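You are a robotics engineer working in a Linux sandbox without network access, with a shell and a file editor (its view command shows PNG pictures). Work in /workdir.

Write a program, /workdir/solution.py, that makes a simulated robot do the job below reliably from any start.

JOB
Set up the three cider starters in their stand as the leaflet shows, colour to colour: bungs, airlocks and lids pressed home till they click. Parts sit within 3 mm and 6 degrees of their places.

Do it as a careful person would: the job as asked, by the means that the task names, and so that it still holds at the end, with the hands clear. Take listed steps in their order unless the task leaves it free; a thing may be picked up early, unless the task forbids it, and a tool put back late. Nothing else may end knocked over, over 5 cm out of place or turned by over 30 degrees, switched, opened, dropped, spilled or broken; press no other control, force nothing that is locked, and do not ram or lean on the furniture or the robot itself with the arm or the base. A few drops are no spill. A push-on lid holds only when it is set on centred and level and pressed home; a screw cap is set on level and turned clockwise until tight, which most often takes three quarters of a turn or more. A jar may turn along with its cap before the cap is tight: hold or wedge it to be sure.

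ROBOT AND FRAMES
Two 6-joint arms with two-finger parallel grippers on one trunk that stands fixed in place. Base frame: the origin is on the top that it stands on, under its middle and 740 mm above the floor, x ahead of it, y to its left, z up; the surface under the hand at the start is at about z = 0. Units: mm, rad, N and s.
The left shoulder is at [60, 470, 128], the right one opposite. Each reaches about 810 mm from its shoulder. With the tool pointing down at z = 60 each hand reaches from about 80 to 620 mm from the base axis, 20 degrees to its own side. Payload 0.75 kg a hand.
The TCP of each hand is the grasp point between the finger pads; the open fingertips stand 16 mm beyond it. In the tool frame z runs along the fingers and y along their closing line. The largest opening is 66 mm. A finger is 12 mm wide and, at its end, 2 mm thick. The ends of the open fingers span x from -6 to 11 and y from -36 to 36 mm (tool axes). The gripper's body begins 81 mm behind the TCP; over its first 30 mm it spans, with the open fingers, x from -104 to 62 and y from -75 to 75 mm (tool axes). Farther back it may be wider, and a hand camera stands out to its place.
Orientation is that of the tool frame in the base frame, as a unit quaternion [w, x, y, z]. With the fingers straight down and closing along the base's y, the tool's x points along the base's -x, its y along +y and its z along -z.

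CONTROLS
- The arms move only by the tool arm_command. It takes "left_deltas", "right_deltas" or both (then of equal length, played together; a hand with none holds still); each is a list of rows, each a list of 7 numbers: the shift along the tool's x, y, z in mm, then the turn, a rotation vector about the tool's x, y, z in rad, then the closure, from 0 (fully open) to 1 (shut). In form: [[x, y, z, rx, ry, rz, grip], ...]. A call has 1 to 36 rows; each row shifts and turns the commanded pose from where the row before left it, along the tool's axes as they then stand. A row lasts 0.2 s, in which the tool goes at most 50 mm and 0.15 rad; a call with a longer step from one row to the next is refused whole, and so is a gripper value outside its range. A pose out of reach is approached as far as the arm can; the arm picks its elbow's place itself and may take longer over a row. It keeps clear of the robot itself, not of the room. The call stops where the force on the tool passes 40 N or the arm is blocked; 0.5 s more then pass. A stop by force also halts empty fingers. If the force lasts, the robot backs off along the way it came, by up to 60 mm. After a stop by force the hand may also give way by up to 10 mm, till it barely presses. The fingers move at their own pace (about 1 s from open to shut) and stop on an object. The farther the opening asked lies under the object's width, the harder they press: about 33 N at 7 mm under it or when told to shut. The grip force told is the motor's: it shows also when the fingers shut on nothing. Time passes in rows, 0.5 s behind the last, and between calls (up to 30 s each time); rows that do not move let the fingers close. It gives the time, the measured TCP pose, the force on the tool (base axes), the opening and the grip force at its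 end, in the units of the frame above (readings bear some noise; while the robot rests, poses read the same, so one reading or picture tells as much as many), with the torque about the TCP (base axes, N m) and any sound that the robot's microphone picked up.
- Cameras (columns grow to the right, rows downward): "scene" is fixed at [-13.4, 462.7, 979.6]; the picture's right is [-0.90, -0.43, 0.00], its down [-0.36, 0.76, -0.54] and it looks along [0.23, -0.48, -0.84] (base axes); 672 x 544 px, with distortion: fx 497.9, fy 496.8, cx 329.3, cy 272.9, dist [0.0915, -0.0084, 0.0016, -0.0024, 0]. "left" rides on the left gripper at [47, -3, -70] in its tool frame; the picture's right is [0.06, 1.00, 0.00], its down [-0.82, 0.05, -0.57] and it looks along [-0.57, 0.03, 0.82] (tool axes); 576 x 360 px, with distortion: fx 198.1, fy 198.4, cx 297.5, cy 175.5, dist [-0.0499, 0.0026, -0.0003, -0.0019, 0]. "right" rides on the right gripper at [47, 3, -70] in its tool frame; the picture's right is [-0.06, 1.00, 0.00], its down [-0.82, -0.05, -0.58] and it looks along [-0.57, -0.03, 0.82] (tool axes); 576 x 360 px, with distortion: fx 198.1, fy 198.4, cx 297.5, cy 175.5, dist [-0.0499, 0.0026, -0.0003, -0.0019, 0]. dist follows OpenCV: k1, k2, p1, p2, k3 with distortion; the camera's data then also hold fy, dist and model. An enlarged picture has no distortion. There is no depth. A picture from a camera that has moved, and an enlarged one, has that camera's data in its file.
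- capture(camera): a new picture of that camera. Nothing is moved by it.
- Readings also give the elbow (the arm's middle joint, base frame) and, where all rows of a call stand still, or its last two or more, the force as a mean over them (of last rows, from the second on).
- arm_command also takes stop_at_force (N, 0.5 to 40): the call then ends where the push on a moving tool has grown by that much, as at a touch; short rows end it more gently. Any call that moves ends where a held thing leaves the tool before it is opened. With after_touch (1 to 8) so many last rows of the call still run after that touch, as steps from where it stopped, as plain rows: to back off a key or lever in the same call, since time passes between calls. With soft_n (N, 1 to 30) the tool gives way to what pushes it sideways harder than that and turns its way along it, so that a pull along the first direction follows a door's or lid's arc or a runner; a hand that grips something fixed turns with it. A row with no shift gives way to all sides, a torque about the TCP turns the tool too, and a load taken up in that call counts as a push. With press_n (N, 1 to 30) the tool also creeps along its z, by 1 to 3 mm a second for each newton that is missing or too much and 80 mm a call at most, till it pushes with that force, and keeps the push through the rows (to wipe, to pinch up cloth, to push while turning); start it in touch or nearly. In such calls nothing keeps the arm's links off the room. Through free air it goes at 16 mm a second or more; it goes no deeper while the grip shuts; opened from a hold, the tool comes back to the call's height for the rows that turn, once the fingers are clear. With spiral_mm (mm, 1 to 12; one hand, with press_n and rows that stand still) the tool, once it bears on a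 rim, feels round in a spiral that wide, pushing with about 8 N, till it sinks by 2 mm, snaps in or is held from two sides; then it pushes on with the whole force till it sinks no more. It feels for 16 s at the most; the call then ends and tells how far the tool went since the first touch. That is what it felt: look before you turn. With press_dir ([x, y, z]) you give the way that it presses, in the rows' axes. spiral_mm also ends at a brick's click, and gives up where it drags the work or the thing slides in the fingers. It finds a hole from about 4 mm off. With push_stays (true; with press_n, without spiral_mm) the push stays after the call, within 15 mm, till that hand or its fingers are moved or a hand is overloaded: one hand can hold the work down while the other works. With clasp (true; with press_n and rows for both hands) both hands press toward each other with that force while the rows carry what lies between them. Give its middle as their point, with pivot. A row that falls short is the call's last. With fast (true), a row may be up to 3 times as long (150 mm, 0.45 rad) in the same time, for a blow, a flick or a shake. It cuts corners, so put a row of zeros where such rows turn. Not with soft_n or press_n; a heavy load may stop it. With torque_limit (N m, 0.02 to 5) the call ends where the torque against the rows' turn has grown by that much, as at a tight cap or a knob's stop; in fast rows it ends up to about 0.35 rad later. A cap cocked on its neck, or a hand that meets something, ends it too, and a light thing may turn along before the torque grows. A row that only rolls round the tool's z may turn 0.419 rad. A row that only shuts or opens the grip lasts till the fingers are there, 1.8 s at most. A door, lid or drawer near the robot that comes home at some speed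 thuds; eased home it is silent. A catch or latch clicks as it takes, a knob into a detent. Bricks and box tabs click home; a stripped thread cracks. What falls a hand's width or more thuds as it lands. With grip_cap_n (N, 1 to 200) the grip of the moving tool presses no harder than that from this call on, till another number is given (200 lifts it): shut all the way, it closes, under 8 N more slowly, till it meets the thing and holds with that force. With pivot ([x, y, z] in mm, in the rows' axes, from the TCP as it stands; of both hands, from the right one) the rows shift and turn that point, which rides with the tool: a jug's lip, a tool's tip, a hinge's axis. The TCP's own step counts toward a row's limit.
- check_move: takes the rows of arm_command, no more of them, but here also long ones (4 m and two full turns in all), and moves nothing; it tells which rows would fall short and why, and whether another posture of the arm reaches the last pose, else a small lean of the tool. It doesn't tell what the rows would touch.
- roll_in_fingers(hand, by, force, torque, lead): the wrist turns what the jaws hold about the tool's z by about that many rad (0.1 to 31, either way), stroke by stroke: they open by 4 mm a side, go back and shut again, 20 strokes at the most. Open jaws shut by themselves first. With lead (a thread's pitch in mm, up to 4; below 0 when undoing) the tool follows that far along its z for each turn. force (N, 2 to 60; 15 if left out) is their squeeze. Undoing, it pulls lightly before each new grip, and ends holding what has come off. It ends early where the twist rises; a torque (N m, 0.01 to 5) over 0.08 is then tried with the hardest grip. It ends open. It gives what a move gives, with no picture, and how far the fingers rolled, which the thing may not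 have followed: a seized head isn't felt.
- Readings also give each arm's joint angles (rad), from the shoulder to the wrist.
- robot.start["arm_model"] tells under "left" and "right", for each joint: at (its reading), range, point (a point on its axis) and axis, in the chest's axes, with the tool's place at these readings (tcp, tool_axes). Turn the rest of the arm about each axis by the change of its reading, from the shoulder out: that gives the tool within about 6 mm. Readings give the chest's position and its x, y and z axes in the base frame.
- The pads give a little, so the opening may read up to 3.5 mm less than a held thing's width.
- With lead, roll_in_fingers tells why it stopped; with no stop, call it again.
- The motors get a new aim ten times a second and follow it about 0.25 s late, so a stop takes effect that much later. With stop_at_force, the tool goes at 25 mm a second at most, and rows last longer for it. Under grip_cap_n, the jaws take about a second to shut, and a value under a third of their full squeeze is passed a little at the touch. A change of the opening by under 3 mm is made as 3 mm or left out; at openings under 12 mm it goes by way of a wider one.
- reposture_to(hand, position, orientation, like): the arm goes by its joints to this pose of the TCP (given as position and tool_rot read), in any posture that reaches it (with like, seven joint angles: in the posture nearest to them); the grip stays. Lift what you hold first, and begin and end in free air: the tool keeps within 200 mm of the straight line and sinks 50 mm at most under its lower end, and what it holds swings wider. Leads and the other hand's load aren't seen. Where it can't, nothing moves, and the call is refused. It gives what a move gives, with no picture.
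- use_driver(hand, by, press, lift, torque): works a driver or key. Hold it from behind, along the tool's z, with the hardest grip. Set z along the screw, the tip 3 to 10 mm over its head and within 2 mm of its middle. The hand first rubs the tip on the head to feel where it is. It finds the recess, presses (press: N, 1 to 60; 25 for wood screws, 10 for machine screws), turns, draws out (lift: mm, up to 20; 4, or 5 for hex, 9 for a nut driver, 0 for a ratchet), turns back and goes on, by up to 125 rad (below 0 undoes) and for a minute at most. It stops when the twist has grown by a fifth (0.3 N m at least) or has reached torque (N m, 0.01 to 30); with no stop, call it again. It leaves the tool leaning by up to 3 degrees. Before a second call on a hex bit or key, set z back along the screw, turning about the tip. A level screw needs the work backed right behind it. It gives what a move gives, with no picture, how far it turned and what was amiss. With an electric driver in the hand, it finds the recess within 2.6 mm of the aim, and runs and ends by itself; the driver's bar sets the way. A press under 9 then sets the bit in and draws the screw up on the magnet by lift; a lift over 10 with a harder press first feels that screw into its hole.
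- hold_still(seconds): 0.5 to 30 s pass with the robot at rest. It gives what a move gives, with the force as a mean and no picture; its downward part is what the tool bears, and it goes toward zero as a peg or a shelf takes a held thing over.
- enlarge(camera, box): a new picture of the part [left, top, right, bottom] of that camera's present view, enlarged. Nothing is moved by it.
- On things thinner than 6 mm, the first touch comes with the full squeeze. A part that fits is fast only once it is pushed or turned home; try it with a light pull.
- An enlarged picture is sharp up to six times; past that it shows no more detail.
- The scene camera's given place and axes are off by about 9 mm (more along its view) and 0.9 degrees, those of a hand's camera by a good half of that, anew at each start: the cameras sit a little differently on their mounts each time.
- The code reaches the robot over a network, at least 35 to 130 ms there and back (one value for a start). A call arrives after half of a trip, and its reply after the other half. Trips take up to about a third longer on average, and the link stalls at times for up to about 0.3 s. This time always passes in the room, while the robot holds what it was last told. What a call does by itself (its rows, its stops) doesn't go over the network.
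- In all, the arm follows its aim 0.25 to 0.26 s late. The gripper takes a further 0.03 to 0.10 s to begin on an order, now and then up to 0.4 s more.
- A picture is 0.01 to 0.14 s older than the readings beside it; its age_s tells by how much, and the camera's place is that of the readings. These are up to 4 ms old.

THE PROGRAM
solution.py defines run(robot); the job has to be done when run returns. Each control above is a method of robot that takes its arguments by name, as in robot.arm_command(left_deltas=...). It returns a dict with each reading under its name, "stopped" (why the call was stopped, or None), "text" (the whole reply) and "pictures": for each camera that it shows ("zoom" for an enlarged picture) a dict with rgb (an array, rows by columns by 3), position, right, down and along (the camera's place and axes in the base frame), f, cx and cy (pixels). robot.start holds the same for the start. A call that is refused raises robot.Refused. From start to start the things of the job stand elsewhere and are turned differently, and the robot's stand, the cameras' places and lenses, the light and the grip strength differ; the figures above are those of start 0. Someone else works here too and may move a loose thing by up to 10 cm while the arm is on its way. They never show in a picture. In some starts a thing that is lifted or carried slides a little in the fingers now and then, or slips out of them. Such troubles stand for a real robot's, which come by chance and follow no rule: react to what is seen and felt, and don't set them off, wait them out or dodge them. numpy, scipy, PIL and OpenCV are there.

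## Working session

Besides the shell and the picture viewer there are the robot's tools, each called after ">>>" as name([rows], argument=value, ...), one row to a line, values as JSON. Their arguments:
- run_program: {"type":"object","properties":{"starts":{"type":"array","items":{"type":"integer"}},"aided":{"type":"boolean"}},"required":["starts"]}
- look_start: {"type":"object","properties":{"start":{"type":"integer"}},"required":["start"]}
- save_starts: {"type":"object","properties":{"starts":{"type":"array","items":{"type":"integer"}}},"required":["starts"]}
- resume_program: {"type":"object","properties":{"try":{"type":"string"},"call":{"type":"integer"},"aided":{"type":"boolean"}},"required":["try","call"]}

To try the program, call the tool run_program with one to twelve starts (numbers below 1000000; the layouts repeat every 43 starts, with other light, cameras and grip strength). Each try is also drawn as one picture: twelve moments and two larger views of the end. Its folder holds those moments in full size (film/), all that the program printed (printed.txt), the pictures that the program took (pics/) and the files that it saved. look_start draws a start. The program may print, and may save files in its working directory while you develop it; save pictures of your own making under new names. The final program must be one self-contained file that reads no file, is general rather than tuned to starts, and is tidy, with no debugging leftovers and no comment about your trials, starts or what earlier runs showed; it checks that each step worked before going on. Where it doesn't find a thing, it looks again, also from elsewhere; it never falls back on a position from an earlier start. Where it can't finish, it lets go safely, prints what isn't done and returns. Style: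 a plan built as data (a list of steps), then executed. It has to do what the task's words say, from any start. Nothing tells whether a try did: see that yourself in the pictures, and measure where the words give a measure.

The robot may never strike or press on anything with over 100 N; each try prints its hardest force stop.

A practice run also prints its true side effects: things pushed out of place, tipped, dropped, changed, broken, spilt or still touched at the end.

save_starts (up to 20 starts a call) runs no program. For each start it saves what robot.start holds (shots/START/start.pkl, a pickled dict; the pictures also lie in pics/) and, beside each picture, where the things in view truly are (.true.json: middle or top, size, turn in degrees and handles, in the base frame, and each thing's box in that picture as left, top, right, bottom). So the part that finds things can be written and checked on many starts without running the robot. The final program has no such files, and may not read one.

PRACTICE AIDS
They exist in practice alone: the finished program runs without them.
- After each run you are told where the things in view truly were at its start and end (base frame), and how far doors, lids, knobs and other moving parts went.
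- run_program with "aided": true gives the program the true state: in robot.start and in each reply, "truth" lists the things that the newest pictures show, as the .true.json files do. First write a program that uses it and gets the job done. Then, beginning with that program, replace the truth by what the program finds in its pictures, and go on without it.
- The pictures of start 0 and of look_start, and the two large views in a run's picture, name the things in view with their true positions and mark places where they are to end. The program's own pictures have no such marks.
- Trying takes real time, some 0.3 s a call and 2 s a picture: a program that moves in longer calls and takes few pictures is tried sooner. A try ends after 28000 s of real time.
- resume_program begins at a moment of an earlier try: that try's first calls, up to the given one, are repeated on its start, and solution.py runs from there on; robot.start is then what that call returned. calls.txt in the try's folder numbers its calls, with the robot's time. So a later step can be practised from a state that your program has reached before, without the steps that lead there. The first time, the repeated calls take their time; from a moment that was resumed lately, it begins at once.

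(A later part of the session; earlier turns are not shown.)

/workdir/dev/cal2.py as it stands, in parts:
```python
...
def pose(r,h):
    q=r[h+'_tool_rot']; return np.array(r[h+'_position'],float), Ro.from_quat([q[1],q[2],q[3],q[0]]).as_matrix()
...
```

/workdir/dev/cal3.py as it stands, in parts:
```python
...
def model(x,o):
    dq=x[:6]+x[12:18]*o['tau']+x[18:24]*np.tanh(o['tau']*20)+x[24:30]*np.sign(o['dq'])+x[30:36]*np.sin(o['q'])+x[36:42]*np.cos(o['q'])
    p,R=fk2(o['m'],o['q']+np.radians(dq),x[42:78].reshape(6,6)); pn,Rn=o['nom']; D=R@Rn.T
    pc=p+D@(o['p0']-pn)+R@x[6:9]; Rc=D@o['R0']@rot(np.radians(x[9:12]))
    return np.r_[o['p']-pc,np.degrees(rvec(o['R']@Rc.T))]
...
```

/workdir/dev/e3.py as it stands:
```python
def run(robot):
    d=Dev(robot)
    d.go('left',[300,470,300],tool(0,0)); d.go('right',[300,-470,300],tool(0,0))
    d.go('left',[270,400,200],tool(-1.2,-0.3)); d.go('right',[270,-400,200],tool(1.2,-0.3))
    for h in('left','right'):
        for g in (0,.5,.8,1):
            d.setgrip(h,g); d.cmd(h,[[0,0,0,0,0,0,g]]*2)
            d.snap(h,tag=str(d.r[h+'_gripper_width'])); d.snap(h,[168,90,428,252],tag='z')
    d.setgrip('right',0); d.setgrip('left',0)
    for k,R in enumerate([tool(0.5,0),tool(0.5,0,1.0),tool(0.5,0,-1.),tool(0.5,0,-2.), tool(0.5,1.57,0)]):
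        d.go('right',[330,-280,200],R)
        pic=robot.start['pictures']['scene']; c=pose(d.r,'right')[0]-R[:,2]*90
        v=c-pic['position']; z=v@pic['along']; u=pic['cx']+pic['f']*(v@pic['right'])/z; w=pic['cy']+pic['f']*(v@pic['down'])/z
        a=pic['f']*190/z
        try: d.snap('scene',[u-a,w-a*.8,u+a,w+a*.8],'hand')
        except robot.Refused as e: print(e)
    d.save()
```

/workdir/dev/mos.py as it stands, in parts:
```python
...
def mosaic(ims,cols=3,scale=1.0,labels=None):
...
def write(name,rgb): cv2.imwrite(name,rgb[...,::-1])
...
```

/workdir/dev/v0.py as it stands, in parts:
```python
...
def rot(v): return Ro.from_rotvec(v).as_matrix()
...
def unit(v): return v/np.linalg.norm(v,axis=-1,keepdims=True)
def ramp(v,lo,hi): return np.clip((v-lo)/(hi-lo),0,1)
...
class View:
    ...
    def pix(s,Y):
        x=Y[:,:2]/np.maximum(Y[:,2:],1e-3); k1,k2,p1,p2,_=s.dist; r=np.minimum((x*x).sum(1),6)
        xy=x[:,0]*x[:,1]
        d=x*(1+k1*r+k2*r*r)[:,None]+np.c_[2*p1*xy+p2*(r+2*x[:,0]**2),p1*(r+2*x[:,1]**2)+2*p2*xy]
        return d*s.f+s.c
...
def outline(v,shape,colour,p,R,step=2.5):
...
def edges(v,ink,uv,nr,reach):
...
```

>>> run_program(starts=[10,3,8,15,7,12], aided=true)

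```text
start 10: the program ran to its end; ended at 47 s after 48 calls; force stops 0; side effects: none; picture: runs/007_start10/film.png
truly, at the start (base frame, mm): bottle stand middle [308.0, 69.0, 16.0], turned 179.0 degrees; yellow starter bottle middle [557.0, 329.0, 61.0], turned 89.0 degrees; float bell middle [343.0, -214.0, 17.0], turned -173.0 degrees; green starter bottle middle [263.0, 374.0, 61.0], turned -121.0 degrees; float bell middle [363.0, -274.0, 17.0], turned -43.0 degrees; red starter bottle middle [416.0, 422.0, 61.0], turned -100.0 degrees; float bell middle [176.0, -8.0, 17.0], turned -93.0 degrees; yellow bung middle [274.0, 505.0, 13.0], turned -32.0 degrees; yellow airlock middle [378.0, -397.0, 17.0], turned -115.0 degrees; yellow airlock lid middle [254.0, -204.0, 6.0], turned -36.0 degrees; green bung middle [120.0, 202.0, 13.0], turned 151.0 degrees; green airlock middle [357.0, -64.0, 17.0], turned -24.0 degrees; green airlock lid middle [353.0, -148.0, 6.0], turned -89.0 degrees; red bung middle [219.0, 276.0, 13.0], turned 29.0 degrees; red airlock middle [312.0, -302.0, 17.0], turned -85.0 degrees; red airlock lid middle [164.0, -295.0, 6.0], turned 134.0 degrees
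truly, at the end (base frame, mm): bottle stand middle [308.0, 69.0, 16.0], turned 179.0 degrees; yellow starter bottle middle [557.0, 329.0, 61.0], turned 89.0 degrees; float bell middle [343.0, -214.0, 17.0], turned -173.0 degrees; green starter bottle middle [263.0, 374.0, 61.0], turned -121.0 degrees; float bell middle [363.0, -274.0, 17.0], turned -43.0 degrees; red starter bottle middle [416.0, 422.0, 61.0], turned -100.0 degrees; float bell middle [176.0, -8.0, 17.0], turned -93.0 degrees; yellow bung middle [274.0, 505.0, 13.0], turned -32.0 degrees; yellow airlock middle [378.0, -397.0, 17.0], turned -115.0 degrees; yellow airlock lid middle [254.0, -204.0, 6.0], turned -36.0 degrees; green bung middle [120.0, 202.0, 13.0], turned 151.0 degrees; green airlock middle [357.0, -64.0, 17.0], turned -24.0 degrees; green airlock lid middle [353.0, -148.0, 6.0], turned -89.0 degrees; red bung middle [219.0, 276.0, 13.0], turned 29.0 degrees; red airlock middle [312.0, -302.0, 17.0], turned -85.0 degrees; red airlock lid middle [164.0, -295.0, 6.0], turned 134.0 degrees
688 is not a number from 0 to 672

start 3: the program ran to its end; ended at 47 s after 48 calls; force stops 0; side effects: none; picture: runs/007_start3/film.png
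truly, at the start (base frame, mm): bottle stand middle [383.0, 128.0, 16.0], turned -90.0 degrees; yellow starter bottle middle [512.0, 353.0, 61.0], turned -78.0 degrees; float bell middle [463.0, 57.0, 17.0], turned 143.0 degrees; green starter bottle middle [321.0, 586.0, 61.0], turned 124.0 degrees; float bell middle [615.0, -60.0, 17.0], turned -23.0 degrees; red starter bottle middle [599.0, 568.0, 61.0], turned -122.0 degrees; float bell middle [510.0, -177.0, 17.0], turned 35.0 degrees; yellow bung middle [89.0, 332.0, 13.0], turned -25.0 degrees; yellow airlock middle [500.0, -19.0, 17.0], turned 156.0 degrees; yellow airlock lid middle [209.0, 69.0, 6.0], turned 110.0 degrees; green bung middle [270.0, 179.0, 13.0], turned 88.0 degrees; green airlock middle [149.0, -77.0, 17.0], turned 48.0 degrees; green airlock lid middle [278.0, -189.0, 6.0], turned 108.0 degrees; red bung middle [363.0, 466.0, 13.0], turned 134.0 degrees; red airlock middle [183.0, -163.0, 17.0], turned 166.0 degrees; red airlock lid middle [267.0, -26.0, 6.0], turned 102.0 degrees
truly, at the end (base frame, mm): bottle stand middle [383.0, 128.0, 16.0], turned -90.0 degrees; yellow starter bottle middle [512.0, 353.0, 61.0], turned -78.0 degrees; float bell middle [463.0, 57.0, 17.0], turned 143.0 degrees; green starter bottle middle [321.0, 586.0, 61.0], turned 124.0 degrees; float bell middle [615.0, -60.0, 17.0], turned -23.0 degrees; red starter bottle middle [599.0, 568.0, 61.0], turned -122.0 degrees; float bell middle [510.0, -177.0, 17.0], turned 35.0 degrees; yellow bung middle [89.0, 332.0, 13.0], turned -25.0 degrees; yellow airlock middle [500.0, -19.0, 17.0], turned 156.0 degrees; yellow airlock lid middle [209.0, 69.0, 6.0], turned 110.0 degrees; green bung middle [270.0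, 179.0, 13.0], turned 88.0 degrees; green airlock middle [149.0, -77.0, 17.0], turned 48.0 degrees; green airlock lid middle [278.0, -189.0, 6.0], turned 108.0 degrees; red bung middle [363.0, 466.0, 13.0], turned 134.0 degrees; red airlock middle [183.0, -163.0, 17.0], turned 166.0 degrees; red airlock lid middle [267.0, -26.0, 6.0], turned 102.0 degrees
-53 is not a number from 0 to 544
-55 is not a number from 0 to 544
-55 is not a number from 0 to 544
-54 is not a number from 0 to 544
-5 is not a number from 0 to 544

start 8: the program ran to its end; ended at 48 s after 48 calls; force stops 0; side effects: none; picture: runs/007_start8/film.png
truly, at the start (base frame, mm): bottle stand middle [264.0, 14.0, 16.0], turned 89.0 degrees; yellow starter bottle middle [277.0, 311.0, 61.0], turned -171.0 degrees; float bell middle [182.0, 9.0, 17.0], turned 176.0 degrees; green starter bottle middle [414.0, 239.0, 61.0], turned 64.0 degrees; float bell middle [104.0, -273.0, 17.0], turned -145.0 degrees; red starter bottle middle [377.0, 95.0, 61.0], turned 61.0 degrees; float bell middle [161.0, -359.0, 17.0], turned 112.0 degrees; yellow bung middle [368.0, -44.0, 13.0], turned -160.0 degrees; yellow airlock middle [483.0, -316.0, 17.0], turned -15.0 degrees; yellow airlock lid middle [505.0, -389.0, 6.0], turned 56.0 degrees; green bung middle [22.0, 224.0, 13.0], turned -102.0 degrees; green airlock middle [394.0, -146.0, 17.0], turned -65.0 degrees; green airlock lid middle [34.0, -153.0, 6.0], turned 45.0 degrees; red bung middle [101.0, 307.0, 13.0], turned -21.0 degrees; red airlock middle [198.0, -214.0, 17.0], turned 115.0 degrees; red airlock lid middle [75.0, 57.0, 6.0], turned -3.0 degrees
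truly, at the end (base frame, mm): bottle stand middle [264.0, 14.0, 16.0], turned 89.0 degrees; yellow starter bottle middle [277.0, 311.0, 61.0], turned -171.0 degrees; float bell middle [182.0, 9.0, 17.0], turned 176.0 degrees; green starter bottle middle [414.0, 239.0, 61.0], turned 64.0 degrees; float bell middle [104.0, -273.0, 17.0], turned -145.0 degrees; red starter bottle middle [377.0, 95.0, 61.0], turned 61.0 degrees; float bell middle [161.0, -359.0, 17.0], turned 112.0 degrees; yellow bung middle [368.0, -44.0, 13.0], turned -160.0 degrees; green bung middle [22.0, 224.0, 13.0], turned -102.0 degrees; green airlock middle [394.0, -146.0, 17.0], turned -65.0 degrees; green airlock lid middle [34.0, -153.0, 6.0], turned 45.0 degrees; red bung middle [101.0, 307.0, 13.0], turned -21.0 degrees; red airlock middle [198.0, -214.0, 17.0], turned 115.0 degrees; red airlock lid middle [75.0, 57.0, 6.0], turned -3.0 degrees; airlock holder middle [340.0, -300.0, 13.0], turned -90.0 degrees; leaflet middle [558.0, -40.0, 133.0], turned -91.0 degrees

start 15: the program ran to its end; ended at 44 s after 48 calls; force stops 0; side effects: none; picture: runs/007_start15/film.png
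truly, at the start (base frame, mm): bottle stand middle [401.0, 101.0, 16.0], turned -116.0 degrees; yellow starter bottle middle [609.0, 372.0, 61.0], turned 52.0 degrees; float bell middle [180.0, -264.0, 17.0], turned 109.0 degrees; green starter bottle middle [350.0, 325.0, 61.0], turned 114.0 degrees; float bell middle [202.0, -321.0, 17.0], turned 138.0 degrees; red starter bottle middle [140.0, 304.0, 61.0], turned -16.0 degrees; float bell middle [225.0, -391.0, 17.0], turned -150.0 degrees; yellow bung middle [528.0, 335.0, 13.0], turned 54.0 degrees; yellow airlock middle [410.0, -409.0, 17.0], turned -32.0 degrees; yellow airlock lid middle [343.0, -260.0, 6.0], turned 62.0 degrees; green bung middle [211.0, 108.0, 13.0], turned 67.0 degrees; green airlock middle [360.0, -112.0, 17.0], turned 92.0 degrees; green airlock lid middle [104.0, -140.0, 6.0], turned -137.0 degrees; red bung middle [382.0, 461.0, 13.0], turned 61.0 degrees; red airlock middle [593.0, -291.0, 17.0], turned 146.0 degrees; red airlock lid middle [235.0, 37.0, 6.0], turned -76.0 degrees
truly, at the end (base frame, mm): bottle stand middle [401.0, 101.0, 16.0], turned -116.0 degrees; yellow starter bottle middle [609.0, 372.0, 61.0], turned 52.0 degrees; float bell middle [180.0, -264.0, 17.0], turned 109.0 degrees; green starter bottle middle [350.0, 325.0, 61.0], turned 114.0 degrees; float bell middle [202.0, -321.0, 17.0], turned 138.0 degrees; red starter bottle middle [140.0, 304.0, 61.0], turned -16.0 degrees; float bell middle [225.0, -391.0, 17.0], turned -150.0 degrees; yellow bung middle [528.0, 335.0, 13.0], turned 54.0 degrees; yellow airlock middle [410.0, -409.0, 17.0], turned -32.0 degrees; yellow airlock lid middle [343.0, -260.0, 6.0], turned 62.0 degrees; green bung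 middle [211.0, 108.0, 13.0], turned 67.0 degrees; green airlock middle [360.0, -112.0, 17.0], turned 92.0 degrees; green airlock lid middle [104.0, -140.0, 6.0], turned -137.0 degrees; red bung middle [382.0, 461.0, 13.0], turned 61.0 degrees; red airlock middle [593.0, -291.0, 17.0], turned 146.0 degrees; red airlock lid middle [235.0, 37.0, 6.0], turned -76.0 degrees

start 7: the program ran to its end; ended at 47 s after 48 calls; force stops 0; side effects: none; picture: runs/007_start7/film.png
truly, at the start (base frame, mm): bottle stand middle [364.0, 39.0, 16.0], turned -88.0 degrees; yellow starter bottle middle [476.0, 218.0, 61.0], turned 89.0 degrees; float bell middle [518.0, -41.0, 17.0], turned -71.0 degrees; green starter bottle middle [497.0, 341.0, 61.0], turned -91.0 degrees; float bell middle [271.0, -420.0, 17.0], turned 46.0 degrees; red starter bottle middle [485.0, 92.0, 61.0], turned 31.0 degrees; float bell middle [252.0, -75.0, 17.0], turned 63.0 degrees; yellow bung middle [365.0, 401.0, 13.0], turned 55.0 degrees; yellow airlock middle [467.0, -24.0, 17.0], turned -97.0 degrees; yellow airlock lid middle [524.0, -286.0, 6.0], turned -30.0 degrees; green bung middle [238.0, 299.0, 13.0], turned -52.0 degrees; green airlock middle [222.0, -338.0, 17.0], turned 105.0 degrees; green airlock lid middle [206.0, 157.0, 6.0], turned -32.0 degrees; red bung middle [526.0, 437.0, 13.0], turned -98.0 degrees; red airlock middle [476.0, -110.0, 17.0], turned 103.0 degrees; red airlock lid middle [252.0, 0.0, 6.0], turned 107.0 degrees
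truly, at the end (base frame, mm): bottle stand middle [364.0, 39.0, 16.0], turned -88.0 degrees; yellow starter bottle middle [476.0, 218.0, 61.0], turned 89.0 degrees; float bell middle [518.0, -41.0, 17.0], turned -71.0 degrees; green starter bottle middle [497.0, 341.0, 61.0], turned -91.0 degrees; float bell middle [271.0, -420.0, 17.0], turned 46.0 degrees; red starter bottle middle [485.0, 92.0, 61.0], turned 31.0 degrees; float bell middle [252.0, -75.0, 17.0], turned 63.0 degrees; yellow bung middle [365.0, 401.0, 13.0], turned 55.0 degrees; yellow airlock middle [467.0, -24.0, 17.0], turned -97.0 degrees; yellow airlock lid middle [524.0, -286.0, 6.0], turned -30.0 degrees; green bung middle [238.0, 299.0, 13.0], turned -52.0 degrees; green airlock middle [222.0, -338.0, 17.0], turned 105.0 degrees; green airlock lid middle [206.0, 157.0, 6.0], turned -32.0 degrees; red bung middle [526.0, 437.0, 13.0], turned -98.0 degrees; red airlock middle [476.0, -110.0, 17.0], turned 103.0 degrees; red airlock lid middle [252.0, 0.0, 6.0], turned 107.0 degrees

start 12: the program ran to its end; ended at 45 s after 48 calls; force stops 0; side effects: none; picture: runs/007_start12/film.png
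truly, at the start (base frame, mm): bottle stand middle [402.0, 50.0, 16.0], turned -96.0 degrees; yellow starter bottle middle [378.0, 332.0, 61.0], turned 71.0 degrees; float bell middle [381.0, -176.0, 17.0], turned 59.0 degrees; green starter bottle middle [79.0, 248.0, 61.0], turned 178.0 degrees; float bell middle [300.0, -48.0, 17.0], turned 153.0 degrees; red starter bottle middle [540.0, 386.0, 61.0], turned 99.0 degrees; float bell middle [234.0, -235.0, 17.0], turned -85.0 degrees; yellow bung middle [223.0, 308.0, 13.0], turned 88.0 degrees; yellow airlock middle [136.0, -151.0, 17.0], turned 114.0 degrees; yellow airlock lid middle [320.0, -182.0, 6.0], turned 56.0 degrees; green bung middle [142.0, 328.0, 13.0], turned -31.0 degrees; green airlock middle [183.0, -42.0, 17.0], turned -67.0 degrees; green airlock lid middle [164.0, 65.0, 6.0], turned 13.0 degrees; red bung middle [233.0, 193.0, 13.0], turned -10.0 degrees; red airlock middle [528.0, -181.0, 17.0], turned 89.0 degrees; red airlock lid middle [511.0, -15.0, 6.0], turned -94.0 degrees
truly, at the end (base frame, mm): bottle stand middle [402.0, 50.0, 16.0], turned -96.0 degrees; yellow starter bottle middle [378.0, 332.0, 61.0], turned 71.0 degrees; float bell middle [381.0, -176.0, 17.0], turned 59.0 degrees; green starter bottle middle [79.0, 248.0, 61.0], turned 178.0 degrees; float bell middle [300.0, -48.0, 17.0], turned 153.0 degrees; red starter bottle middle [540.0, 386.0, 61.0], turned 99.0 degrees; float bell middle [234.0, -235.0, 17.0], turned -85.0 degrees; yellow bung middle [223.0, 308.0, 13.0], turned 88.0 degrees; yellow airlock middle [136.0, -151.0, 17.0], turned 114.0 degrees; yellow airlock lid middle [320.0, -182.0, 6.0], turned 56.0 degrees; green bung middle [142.0,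 328.0, 13.0], turned -31.0 degrees; green airlock middle [183.0, -42.0, 17.0], turned -67.0 degrees; green airlock lid middle [164.0, 65.0, 6.0], turned 13.0 degrees; red bung middle [233.0, 193.0, 13.0], turned -10.0 degrees; red airlock middle [528.0, -181.0, 17.0], turned 89.0 degrees; red airlock lid middle [511.0, -15.0, 6.0], turned -94.0 degrees
760 is not a number from 0 to 672
758 is not a number from 0 to 672
759 is not a number from 0 to 672
759 is not a number from 0 to 672
716 is not a number from 0 to 672
```

```bash
cd /workdir; python3 - <<'EOF'
import pickle,sys; sys.path.insert(0,'dev'); from mos import *
L=pickle.load(open('runs/007_start10/log.pkl','rb'))['log']; L2=pickle.load(open('runs/007_start8/log.pkl','rb'))['log']; L3=pickle.load(open('runs/007_start15/log.pkl','rb'))['log']
a=mosaic([L[i]['pic']['rgb'] for i in(1,3,7)]+[L2[9]['pic']['rgb'],L3[1]['pic']['rgb'],L3[10]['pic']['rgb']],3)
hs=[e['pic']['rgb'] for e in L[16:]]+[e['pic']['rgb'] for e in L2[16:]]
b=cv2.resize(mosaic(hs[:8],4),(1728,700),interpolation=cv2.INTER_AREA)
write('/tmp/m.png',(255*(np.vstack([a,b])/255.)**.7).astype(np.uint8))
for e in L2[16:]:
    for t in e['truth']:
        if t['name'] in('leaflet','airlock holder'): print(t)
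    break
print([e['tag'] for e in L])
EOF
```

```text
{'name': 'airlock holder', 'centre': [340.0, -300.0, 13.0], 'size': [170.0, 44.0, 26.0], 'yaw': -90.0, 'tilt': 0, 'foot_top_z': [0.0, 26.0]}
['66.1', 'z', '32.9', 'z', '12.9', 'z', '0.0', 'z', '66.1', 'z', '32.9', 'z', '12.9', 'z', '0.0', 'z', 'hand', 'hand', 'hand', 'hand']
```

View /tmp/m.png

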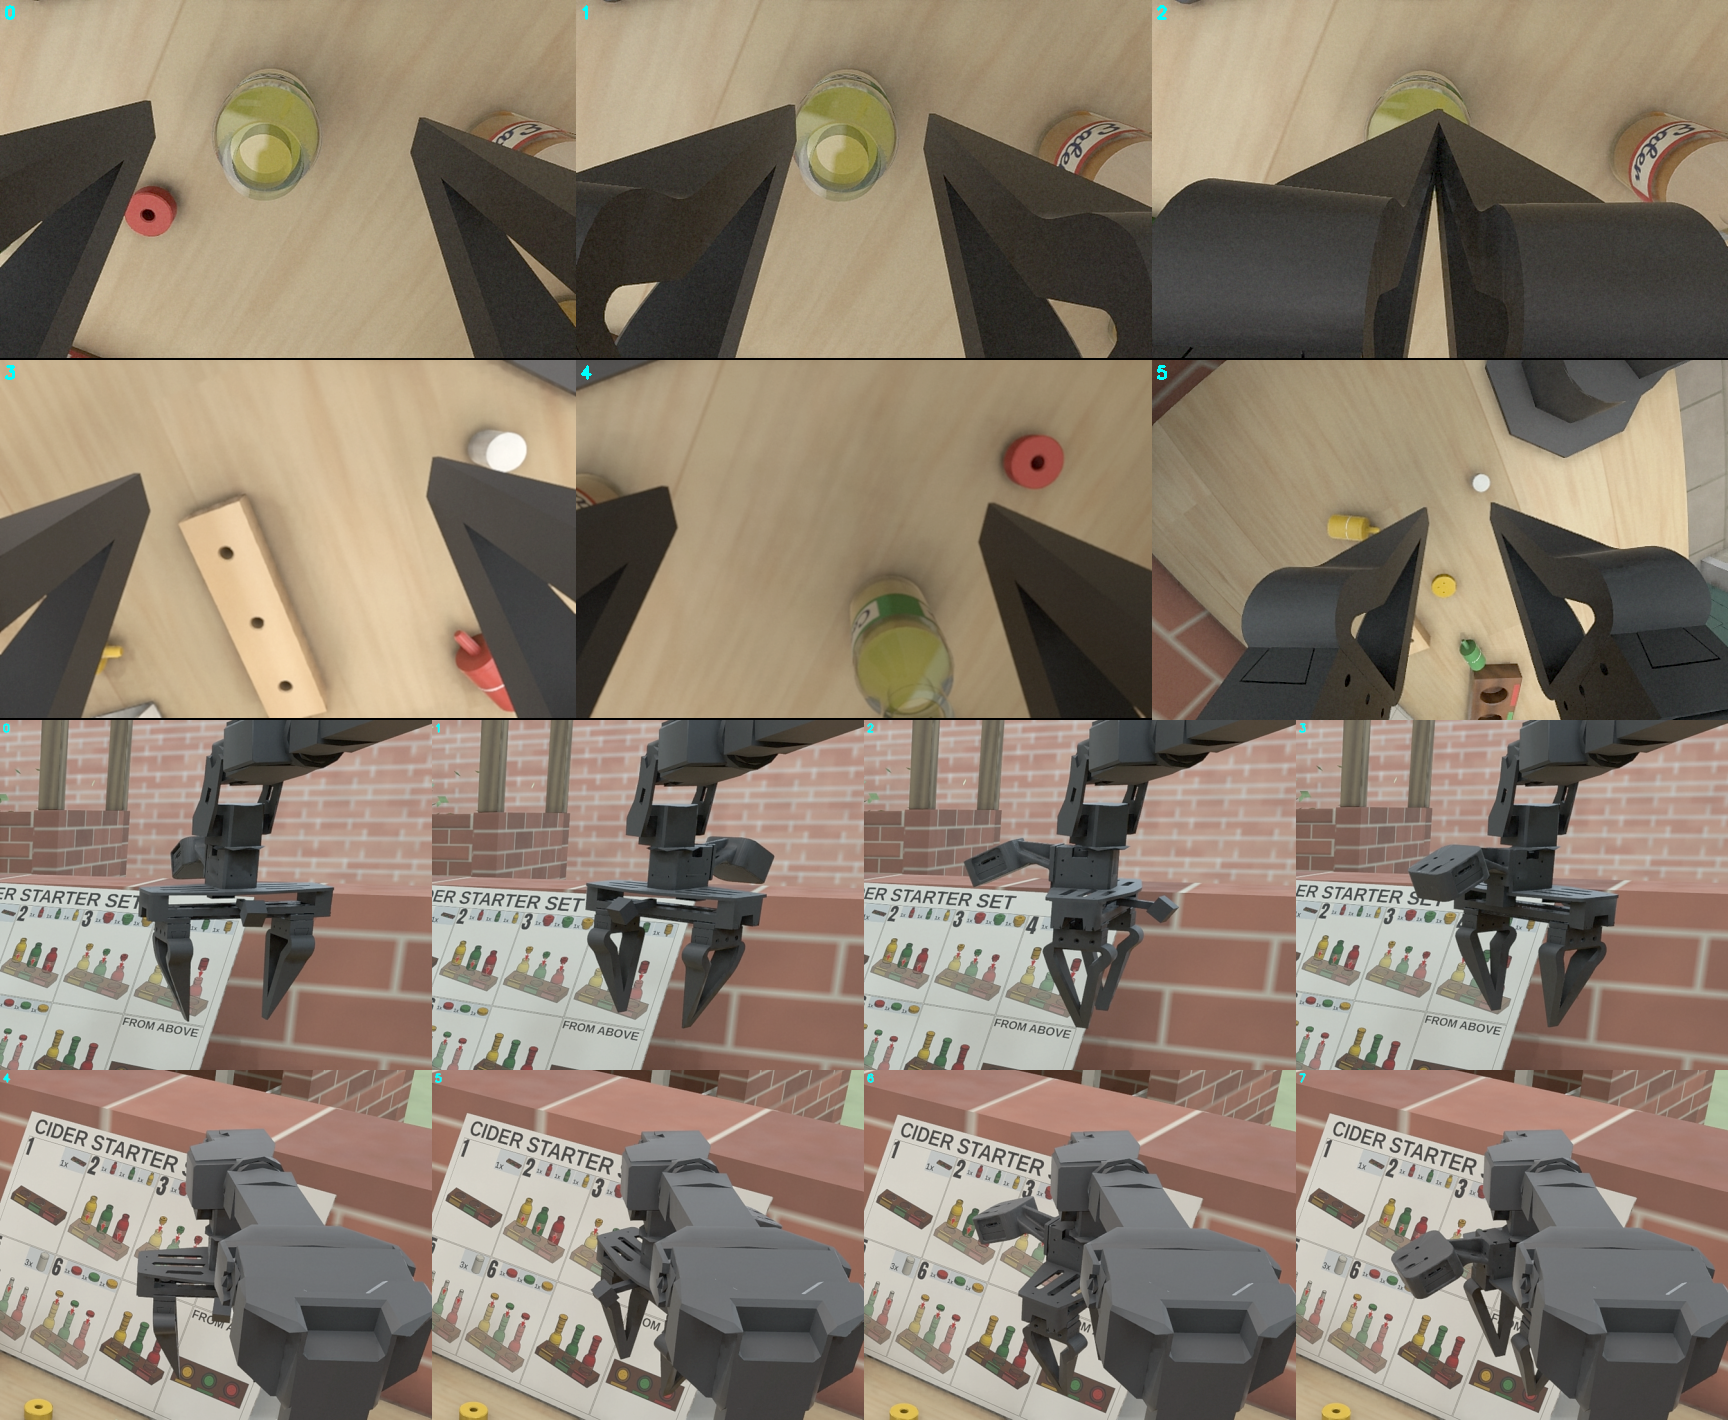

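```bash
cd /workdir
cat > /tmp/f.py <<'EOF'
import sys,pickle; sys.path.insert(0,'dev')
from cal2 import *; from mos import *
g0=np.array([11,14,-20, 6,2,  -11,1,-20, 0.,0.])
def poly(g,w,s):
    P=np.array([[g[0],g[1],-20],[6+g[8],g[4]+g[9],16],[6+g[8],g[9],16],[-6-g[8],g[9],16],[g[5],g[6],-20]])+[0,w/2,0]
    return P*[1,s,1]
T=[(0,t) for t in np.linspace(.05,.95,14)]+[(1,.5)]+[(2,t) for t in np.linspace(.2,.8,5)]+[(3,t) for t in np.linspace(.05,.95,14)]
K=np.array([k for k,t in T]); W=np.array([t for k,t in T])[:,None]
def pts(g,w):
    X=[];D=[]
    for s in(1,-1):
        P=poly(g,w,s); X.append(P[K]*(1-W)+P[K+1]*W); D.append(s*unit(P[K+1]-P[K]))
    return np.vstack(X),np.vstack(D)
sets=[]
for st in(10,3,8,15,7,12):
    L=pickle.load(open(f'runs/007_start{st}/log.pkl','rb'))['log']
    for h,ids in(('left',(1,3)),('right',(9,11))):
        vs=[]
        for i in ids:
            v=View(L[i]['pic']); p,R=pose(L[i]['r'],h); v.p=R.T@(v.p-p); v.R=R.T@v.R; v.wd=L[i]['r'][h+'_gripper_width']
            v.ink['dark']=ramp(-cv2.GaussianBlur(v.rgb[...,0],(0,0),.8)/v.level,-.7,-.45); vs.append(v)
        sets.append(dict(vs=vs,x=np.zeros(6),name=(st,h)))
def proj(v,X,x): return v.pix((X-v.p-x[:3])@(v.R@rot(np.radians(x[3:]))))
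def nrm(v,X,D,x):
    uv=proj(v,X,x); t=unit(proj(v,X+D*.05,x)-uv); return uv,np.c_[-t[:,1],t[:,0]]
g=g0.copy()
for S in sets:
    G=np.array(np.meshgrid(*[np.arange(-12,12.1,1.5)]*3)).reshape(3,-1).T; sc=0
    for v in S['vs']:
        X,D=pts(g,v.wd); uv,n=nrm(v,X,D,np.zeros(6))
        U=v.pix(((X[None]-G[:,None]-v.p)@v.R).reshape(-1,3)).reshape(len(G),-1,2); im=cv2.GaussianBlur(v.ink['dark'],(0,0),3)
        sc=sc+(cv2.remap(im,(U-4*n).astype(np.float32),None,1)-cv2.remap(im,(U+4*n).astype(np.float32),None,1)).mean(1)
    S['x'][:3]=G[np.argmax(sc)]
for reach in(14,10,6,4,3,2):
    obs=[]
    for j,S in enumerate(sets):
        for v in S['vs']:
            X,D=pts(g,v.wd); uv,n=nrm(v,X,D,S['x']); d,ok=edges(v,'dark',uv,n,reach); obs.append((j,v,uv+n*d[:,None],n,ok))
    def res(z):
        r=[(((proj(v,pts(z[:10],v.wd)[0],z[10+6*j:16+6*j])-U)*n).sum(1)*ok) for j,v,U,n,ok in obs]
        return np.r_[np.concatenate(r),(z[10:].reshape(-1,6)*[.05,.05,.05,1,1,1]).ravel(),(z[:10]-g0)*.01]
    z=np.r_[g,np.concatenate([S['x'] for S in sets])]
    for it in range(2):
        r=res(z); J=np.stack([(res(z+e)-r)/.01 for e in np.eye(len(z))*.01],1); w=1/(1+(r/(reach*.3))**2); w[-82:]=1
        z=z-np.linalg.solve(J.T@(J*w[:,None]),J.T@(w*r))
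    g=z[:10]
    for j,S in enumerate(sets): S['x']=z[10+6*j:16+6*j]
    print(reach,g,np.median(abs(r)))
for S in sets: print(S['name'],S['x'])
print(np.mean([S['x'] for S in sets],0))
ims=[]
for S in sets[:12:3]:
    v=S['vs'][1]; im=v.rgb.astype(np.uint8).copy()
    for q in proj(v,pts(g,v.wd)[0],S['x']).round().astype(int): cv2.circle(im,tuple(q),1,(255,0,0),-1)
    ims.append(im)
write('/tmp/m.png',mosaic(ims,2))
EOF
python3 /tmp/f.py
```

```text
14 [ 12.67  16.04 -20.     6.     1.58 -16.52   3.13 -20.    -0.99  -0.04] 0.21929411540149912
10 [ 12.77  16.32 -20.     6.     1.5  -17.69   3.53 -20.    -1.    -0.02] 0.21162791319610103
6 [ 12.53  16.88 -20.     6.     1.53 -17.79   3.56 -20.    -1.    -0.03] 0.20151880494665064
4 [ 12.36  17.24 -20.     6.     1.54 -17.84   3.57 -20.    -1.    -0.03] 0.1887294957217171
3 [ 12.27  17.45 -20.     6.     1.55 -17.88   3.58 -20.    -1.    -0.03] 0.18144072263131358
2 [ 12.18  17.64 -20.     6.     1.55 -17.93   3.6  -20.    -1.    -0.03] 0.1707657062208739
(10, 'left') [  0.81   0.37 -10.9    0.32   0.09  -0.19]
(10, 'right') [-10.86  -5.02   0.09   0.27   0.18   0.17]
(3, 'left') [ 0.51 -3.17  3.79 -0.3   0.89 -0.33]
(3, 'right') [ 5.26  0.49 -7.2  -0.04  0.34  0.1 ]
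(8, 'left') [-4.25 -2.99 -0.79 -0.33  0.05 -0.07]
(8, 'right') [-2.41 -0.49 -2.91 -0.18 -0.24 -0.05]
(15, 'left') [-1.36  7.22  7.82  0.06 -0.08  0.34]
(15, 'right') [ 4.02 -4.85 -6.   -0.52 -0.42  0.85]
(7, 'left') [-1.14 -4.69  0.14 -0.22  0.35 -0.22]
(7, 'right') [-2.62  1.93 -4.98  0.3  -0.34  0.14]
(12, 'left') [-1.65 -3.29  4.8   0.25  0.31 -0.05]
(12, 'right') [-4.08  3.28  3.16 -0.36 -0.18 -0.35]
[-1.48 -0.93 -1.08 -0.06  0.08  0.03]
```

```bash
cd /workdir
mkdir -p src; cat > src/10_base.py <<'EOF'
"""Sets up the three cider starters in their stand, in the leaflet's order.

The hand cameras find the things by their colour and outline.  The same
sightings calibrate both arms.  Each step of PLAN fetches one part, by way of
the table if one arm cannot do it alone, fits it and checks that it is home.
Units are mm, rad and N, in the base frame unless said otherwise.
"""
from dataclasses import dataclass, field

import cv2
import numpy as np
from scipy.ndimage import correlate1d
from scipy.spatial.transform import Rotation

COLOURS = ("yellow", "green", "red")
HANDS = ("left", "right")
X, Y, Z = np.eye(3)
DOWN = np.diag([-1.0, 1.0, -1.0])


class Trouble(Exception):
    """A move or a check did not turn out as planned."""


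# ---------------------------------------------------------------- geometry

def rot(vector):
    return Rotation.from_rotvec(vector).as_matrix()


def rotvec(matrix):
    return Rotation.from_matrix(matrix).as_rotvec()


def norm(v):
    return np.linalg.norm(v, axis=-1)


def unit(v):
    return v / np.maximum(norm(v), 1e-12)[..., None]


def ramp(value, low, high):
    return np.clip((value - low) / (high - low), 0, 1)


def wrap(angle):
    return (angle + np.pi) % (2 * np.pi) - np.pi


def skew(v):
    return np.array([[0, -v[2], v[1]], [v[2], 0, -v[0]], [-v[1], v[0], 0]])


def swing(a, b):
    """The shortest turn, as a rotation vector, from direction a to direction b."""
    cross = np.cross(a, b)
    return unit(cross) * np.arctan2(norm(cross), a @ b)


def heading(yaw):
    return np.array([np.cos(yaw), np.sin(yaw), 0.0])


def grid(*axes):
    return np.stack(np.meshgrid(*axes, indexing="ij"), -1).reshape(-1, len(axes)).astype(float)


def frame(position=(0, 0, 0), rotation=np.eye(3)):
    """Poses as 4 x 4 matrices."""
    position, rotation = np.asarray(position, float), np.asarray(rotation, float)
    pose = np.zeros(np.broadcast_shapes(position.shape[:-1], rotation.shape[:-2]) + (4, 4))
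    pose[..., :3, :3], pose[..., :3, 3], pose[..., 3, 3] = rotation, position, 1
    return pose


def inverse(pose):
    return np.linalg.inv(pose)


def place(pose, points):
    return points @ np.swapaxes(pose[..., :3, :3], -1, -2) + pose[..., None, :3, 3]


def origin(pose):
    return pose[..., :3, 3]


def axis(pose):
    return pose[..., :3, 2]


def nudge(pose, shift=(0, 0, 0), turn=(0, 0, 0)):
    """The pose shifted, and turned about its own origin, along the outer axes."""
    return frame(origin(pose) + shift, rot(turn) @ pose[..., :3, :3])


def gap(a, b):
    """The shift and the turn that lead from pose a to pose b."""
    return np.r_[origin(b) - origin(a), rotvec(b[:3, :3] @ a[:3, :3].T)]


def hand_pose(yaw, lean=0.0):
    """Fingers down, or leaning towards the heading yaw; the camera is on the near side."""
    return rot(np.multiply.outer(yaw, Z)) @ rot(np.multiply.outer(lean, -Y)) @ DOWN

EOF
cat > src/30_kin.py <<'EOF'

# -------------------------------------------------------------- kinematics

class Chain:
    """One arm's six joints: pan, shoulder, elbow, roll, wrist and tool roll."""

    JOINTS = [0, 1, 3, 4, 5, 6]
    TOOL = np.array([[0, 0, 1.0], [0, 1, 0], [-1, 0, 0]])

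    def __init__(self, model, chest):
        points, at = np.array(model["point"]), model["at"]
        side = np.sign(model["axis"][0][2])
        self.signs = np.array([side, 1, 1, side, 1, side])
        self.limits = np.array(model["range"])[self.JOINTS]
        self.shoulder = points[1] + chest
        upper = points[3] - points[1]
        self.lengths = norm(np.array([upper, points[5] - points[3], model["tcp"] - points[5]]))
        self.bend = np.arctan2(upper @ heading(side * at[0]), upper[2]) - at[1]

    def angles(self, readings):
        return np.array(readings)[self.JOINTS] * self.signs

    def links(self, q):
        """The tool's pose, and each joint's axis and a point on it."""
        q = np.asarray(q)
        turn = lambda about, angle: rot(np.multiply.outer(angle, about))
        pan = turn(Z, q[..., 0])
        fore = pan @ turn(Y, q[..., 1] + q[..., 2] - np.pi / 2)
        hand = fore @ turn(X, q[..., 3]) @ turn(Y, q[..., 4])
        elbow = self.shoulder + self.lengths[0] * (pan @ turn(Y, q[..., 1] + self.bend))[..., 2]
        wrist = elbow + self.lengths[1] * fore[..., 0]
        pose = frame(wrist + self.lengths[2] * hand[..., 0], hand @ turn(X, q[..., 5]) @ self.TOOL)
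        shoulder = np.broadcast_to(self.shoulder, elbow.shape)
        axes = np.stack([pan[..., 2], pan[..., 1], pan[..., 1], fore[..., 0], hand[..., 1], hand[..., 0]], -2)
        return pose, axes, np.stack([shoulder, shoulder, elbow, wrist, wrist, wrist], -2)

    def pose(self, q):
        return self.links(q)[0]

    def jacobian(self, q):
        pose, axes, points = self.links(q)
        return np.c_[np.cross(axes, origin(pose) - points), axes].T

    def solve(self, pose, flipped=False):
        """The joint angles for tool poses, with the elbow up; NaN where out of reach."""
        upper, fore, tool = self.lengths
        wrist = origin(pose) - tool * axis(pose) - self.shoulder
        pan, span = np.arctan2(wrist[..., 1], wrist[..., 0]), norm(wrist)
        with np.errstate(invalid="ignore"):
            at_shoulder = np.arccos((upper ** 2 + span ** 2 - fore ** 2) / (2 * upper * span))
            at_elbow = np.arccos((upper ** 2 + fore ** 2 - span ** 2) / (2 * upper * fore))
        lift = np.arccos(wrist[..., 2] / span) - at_shoulder - self.bend
        elbow = np.pi - at_elbow + self.bend
        forearm = rot(np.multiply.outer(pan, Z)) @ rot(np.multiply.outer(np.nan_to_num(lift + elbow) - np.pi / 2, Y))
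        rest = np.swapaxes(forearm, -1, -2) @ pose[..., :3, :3] @ self.TOOL.T
        s = np.where(flipped, -1, 1)
        return np.stack([pan, lift, elbow, np.arctan2(s * rest[..., 1, 0], -s * rest[..., 2, 0]),
                         s * np.arccos(np.clip(rest[..., 0, 0], -1, 1)),
                         np.arctan2(s * rest[..., 0, 1], s * rest[..., 0, 2])], -1)

    def room(self, q):
        """How far the joints are from their stops and from the stretched elbow."""
        low = np.maximum(self.limits[:, 0], [-9, -9, self.bend + 0.1, -9, -9, -9])
        return np.nan_to_num(np.minimum(q - low, self.limits[:, 1] - q).min(-1), nan=-1)

EOF
cat > dev/e4.py <<'EOF'
import pickle
def run(robot):
    h='right'; S=robot.start; ch=Chain(S['arm_model'][h],np.array(S['chest position']))
    def rd(r):
        w,x,y,z=r[h+'_tool_rot']; return frame(r[h+'_position'],Rotation.from_quat([x,y,z,w]).as_matrix())
    st=dict(cmd=rd(S)); log=[]
    def send(poses,tag,**k):
        rows=[]
        for P in poses:
            D=inverse(st['cmd'])@P; rows.append([*map(float,origin(D)),*map(float,rotvec(D[:3,:3])),0]); st['cmd']=P
        r=robot.arm_command(right_deltas=rows,**k); r.pop('truth',0)
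        log.append(dict(tag=tag,cmd=st['cmd'],r=r,read=rd(r),qc=ch.solve(st['cmd']),q=ch.angles(r[h+'_joint angles'])))
    def path(q1):
        q0=ch.solve(st['cmd']); g=gap(st['cmd'],ch.pose(q1)); n=int(max(norm(g[:3])/35,norm(g[3:])/.1,abs(q1-q0).max()/.1))+1
        return [ch.pose(q0+(q1-q0)*t) for t in np.arange(1,n+1)/n]
    rng=np.random.default_rng(0)
    for i in range(30):
        az=rng.uniform(.4,1.1); r=rng.uniform(300,500); lean=rng.choice([0,0,.5,1.0])
        P=frame(ch.shoulder*[1,1,0]+r*heading(az)+Z*rng.uniform(170,230),hand_pose(az+rng.uniform(-.6,.6),lean))
        q=ch.solve(P)
        if ch.room(q)<.05: continue
        send(path(q),'arrive'); send([P],'rest')
        if i%2: send([ch.pose(q+np.array([1,1,1,1,1,1])*a) for a in(.025,-.025,.02,-.017,.014,-.011,.008,-.005,0)],'dither')
        else:
            send([ch.pose(q+np.array([1,1,-1,1,1,1])*a) for a in(.025,.025,0)],'minus'); send([P],'minus2'); send([P]*15,'minus3')
            send([ch.pose(q+np.array([1,1,-1,1,1,1])*a) for a in(-.025,-.025,0)],'plus'); send([P],'plus2')
    pickle.dump(dict(log=log,ch=ch.__dict__),open('log.pkl','wb'))
EOF
cat src/10_base.py src/30_kin.py dev/e4.py > solution.py
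python3 - <<'EOF'
import pickle
exec(open('/workdir/solution.py').read())
S=pickle.load(open('/workdir/shots/3/start.pkl','rb'))
for h in HANDS:
    ch=Chain(S['arm_model'][h],np.array(S['chest position'])); q=ch.angles(S[h+'_joint angles']); P=ch.pose(q)
    print(ch.__dict__, origin(P),S[h+'_position'],Rotation.from_matrix(P[:3,:3]).as_quat(),S[h+'_tool_rot'],ch.solve(P)-q, ch.pose(ch.solve(P,True))-P)
EOF
```

```text
{'signs': array([-1.,  1.,  1., -1.,  1., -1.]), 'limits': array([[-3.05433,  3.05433],
       [-1.81514,  1.22173],
       [ 0.03491,  3.10669],
       [-3.05433,  3.05433],
       [-1.8326 ,  2.19911],
       [-3.05433,  3.05433]]), 'shoulder': array([ 60. , 469.9, 128. ]), 'lengths': array([305.92065965, 299.96463125, 199.81423873]), 'bend': np.float64(0.1958827263876524)} [394.92950419 259.91610307 219.36673266] [395.2, 259.6, 220.2] [ 4.99987006e-04  9.99973929e-01  3.82340656e-03 -6.10520862e-03] [-0.004, 0.001, 1.0, 0.003] [ 0.00000000e+00 -3.60822483e-16  4.44089210e-16 -6.58269410e-19
  0.00000000e+00  1.11022302e-16] [[-1.11022302e-16  2.05131051e-16 -6.93889390e-17 -1.13686838e-13]
 [ 2.28983499e-16  1.11022302e-16 -1.01481323e-16  5.68434189e-14]
 [ 6.76542156e-17 -1.05818132e-16 -2.22044605e-16  5.68434189e-14]
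 [ 0.00000000e+00  0.00000000e+00  0.00000000e+00  0.00000000e+00]]
{'signs': array([1., 1., 1., 1., 1., 1.]), 'limits': array([[-3.05433,  3.05433],
       [-1.81514,  1.22173],
       [ 0.03491,  3.10669],
       [-3.05433,  3.05433],
       [-1.8326 ,  2.19911],
       [-3.05433,  3.05433]]), 'shoulder': array([  60. , -470.1,  128. ]), 'lengths': array([305.8584313 , 300.00461663, 199.72135589]), 'bend': np.float64(0.19600441840468547)} [344.6276164  -79.55868283 218.27242428] [344.8, -79.4, 218.6] [-0.00099997  0.99996585 -0.00662487 -0.00483837] [-0.004, 0.0, 1.0, -0.006] [ 0.00000000e+00 -6.10622664e-16  5.55111512e-16 -3.99395891e-18
  0.00000000e+00  1.11022302e-16] [[-1.11022302e-16  1.86482774e-16  9.36750677e-17 -5.68434189e-14]
 [ 2.00577402e-16  1.11022302e-16 -8.50014503e-17 -8.52651283e-14]
 [-9.88792381e-17 -7.45931095e-17 -1.11022302e-16  5.68434189e-14]
 [ 0.00000000e+00  0.00000000e+00  0.00000000e+00  0.00000000e+00]]
```

>>> run_program(starts=[12])

```text
start 12: the program crashed; ended at 14 s after 10 calls; force stops 0; side effects: none; picture: runs/008_start12/film.png
truly, at the start (base frame, mm): bottle stand middle [402.0, 50.0, 16.0], turned -96.0 degrees; yellow starter bottle middle [378.0, 332.0, 61.0], turned 71.0 degrees; float bell middle [381.0, -176.0, 17.0], turned 59.0 degrees; green starter bottle middle [79.0, 248.0, 61.0], turned 178.0 degrees; float bell middle [300.0, -48.0, 17.0], turned 153.0 degrees; red starter bottle middle [540.0, 386.0, 61.0], turned 99.0 degrees; float bell middle [234.0, -235.0, 17.0], turned -85.0 degrees; yellow bung middle [223.0, 308.0, 13.0], turned 88.0 degrees; yellow airlock middle [136.0, -151.0, 17.0], turned 114.0 degrees; yellow airlock lid middle [320.0, -182.0, 6.0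], turned 56.0 degrees; green bung middle [142.0, 328.0, 13.0], turned -31.0 degrees; green airlock middle [183.0, -42.0, 17.0], turned -67.0 degrees; green airlock lid middle [164.0, 65.0, 6.0], turned 13.0 degrees; red bung middle [233.0, 193.0, 13.0], turned -10.0 degrees; red airlock middle [528.0, -181.0, 17.0], turned 89.0 degrees; red airlock lid middle [511.0, -15.0, 6.0], turned -94.0 degrees
truly, at the end (base frame, mm): bottle stand middle [402.0, 50.0, 16.0], turned -96.0 degrees; yellow starter bottle middle [378.0, 332.0, 61.0], turned 71.0 degrees; float bell middle [381.0, -176.0, 17.0], turned 59.0 degrees; green starter bottle middle [79.0, 248.0, 61.0], turned 178.0 degrees; float bell middle [300.0, -48.0, 17.0], turned 153.0 degrees; red starter bottle middle [540.0, 386.0, 61.0], turned 99.0 degrees; float bell middle [234.0, -235.0, 17.0], turned -85.0 degrees; yellow bung middle [223.0, 308.0, 13.0], turned 88.0 degrees; yellow airlock middle [136.0, -151.0, 17.0], turned 114.0 degrees; yellow airlock lid middle [320.0, -182.0, 6.0], turned 56.0 degrees; green bung middle [142.0, 328.0, 13.0], turned -31.0 degrees; green airlock middle [183.0, -42.0, 17.0], turned -67.0 degrees; green airlock lid middle [164.0, 65.0, 6.0], turned 13.0 degrees; red bung middle [233.0, 193.0, 13.0], turned -10.0 degrees; red airlock middle [528.0, -181.0, 17.0], turned 89.0 degrees; red airlock lid middle [511.0, -15.0, 6.0], turned -94.0 degrees
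Traceback (most recent call last):
  File "solution.py", line 194, in run
    if i%2: send([ch.pose(q+np.array([1,1,1,1,1,1])*a) for a in(.025,-.025,.02,-.017,.014,-.011,.008,-.005,0)],'dither')
            ~~~~^^^^^^^^^^^^^^^^^^^^^^^^^^^^^^^^^^^^^^^^^^^^^^^^^^^^^^^^^^^^^^^^^^^^^^^^^^^^^^^^^^^^^^^^^^^^^^^^^^^^^^^^
  File "solution.py", line 182, in send
    r=robot.arm_command(right_deltas=rows,**k); r.pop('truth',0)
Refused: row 2 steps farther than a row can; nothing moved
```

```bash
cd /workdir; sed -i 's/np.array(\[1,1,1,1,1,1\])\*a/np.array([1,1,-1,1,1,1])*a/' dev/e4.py; cat src/10_base.py src/30_kin.py dev/e4.py > solution.py
```

```text
(no output)
```

>>> run_program(starts=[12], aided=true)

```text
start 12: the program ran to its end; ended at 243 s after 150 calls; force stops 0; side effects: none; picture: runs/009_start12/film.png
truly, at the start (base frame, mm): bottle stand middle [402.0, 50.0, 16.0], turned -96.0 degrees; yellow starter bottle middle [378.0, 332.0, 61.0], turned 71.0 degrees; float bell middle [381.0, -176.0, 17.0], turned 59.0 degrees; green starter bottle middle [79.0, 248.0, 61.0], turned 178.0 degrees; float bell middle [300.0, -48.0, 17.0], turned 153.0 degrees; red starter bottle middle [540.0, 386.0, 61.0], turned 99.0 degrees; float bell middle [234.0, -235.0, 17.0], turned -85.0 degrees; yellow bung middle [223.0, 308.0, 13.0], turned 88.0 degrees; yellow airlock middle [136.0, -151.0, 17.0], turned 114.0 degrees; yellow airlock lid middle [320.0, -182.0, 6.0], turned 56.0 degrees; green bung middle [142.0, 328.0, 13.0], turned -31.0 degrees; green airlock middle [183.0, -42.0, 17.0], turned -67.0 degrees; green airlock lid middle [164.0, 65.0, 6.0], turned 13.0 degrees; red bung middle [233.0, 193.0, 13.0], turned -10.0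 degrees; red airlock middle [528.0, -181.0, 17.0], turned 89.0 degrees; red airlock lid middle [511.0, -15.0, 6.0], turned -94.0 degrees
truly, at the end (base frame, mm): bottle stand middle [402.0, 50.0, 16.0], turned -96.0 degrees; yellow starter bottle middle [378.0, 332.0, 61.0], turned 71.0 degrees; float bell middle [381.0, -176.0, 17.0], turned 59.0 degrees; green starter bottle middle [79.0, 248.0, 61.0], turned 178.0 degrees; float bell middle [300.0, -48.0, 17.0], turned 153.0 degrees; red starter bottle middle [540.0, 386.0, 61.0], turned 99.0 degrees; float bell middle [234.0, -235.0, 17.0], turned -85.0 degrees; yellow bung middle [223.0, 308.0, 13.0], turned 88.0 degrees; yellow airlock middle [136.0, -151.0, 17.0], turned 114.0 degrees; yellow airlock lid middle [320.0, -182.0, 6.0], turned 56.0 degrees; green bung middle [142.0, 328.0, 13.0], turned -31.0 degrees; green airlock middle [183.0, -42.0, 17.0], turned -67.0 degrees; green airlock lid middle [164.0, 65.0, 6.0], turned 13.0 degrees; red bung middle [233.0, 193.0, 13.0], turned -10.0 degrees; red airlock middle [528.0, -181.0, 17.0], turned 89.0 degrees; red airlock lid middle [511.0, -15.0, 6.0], turned -94.0 degrees
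```

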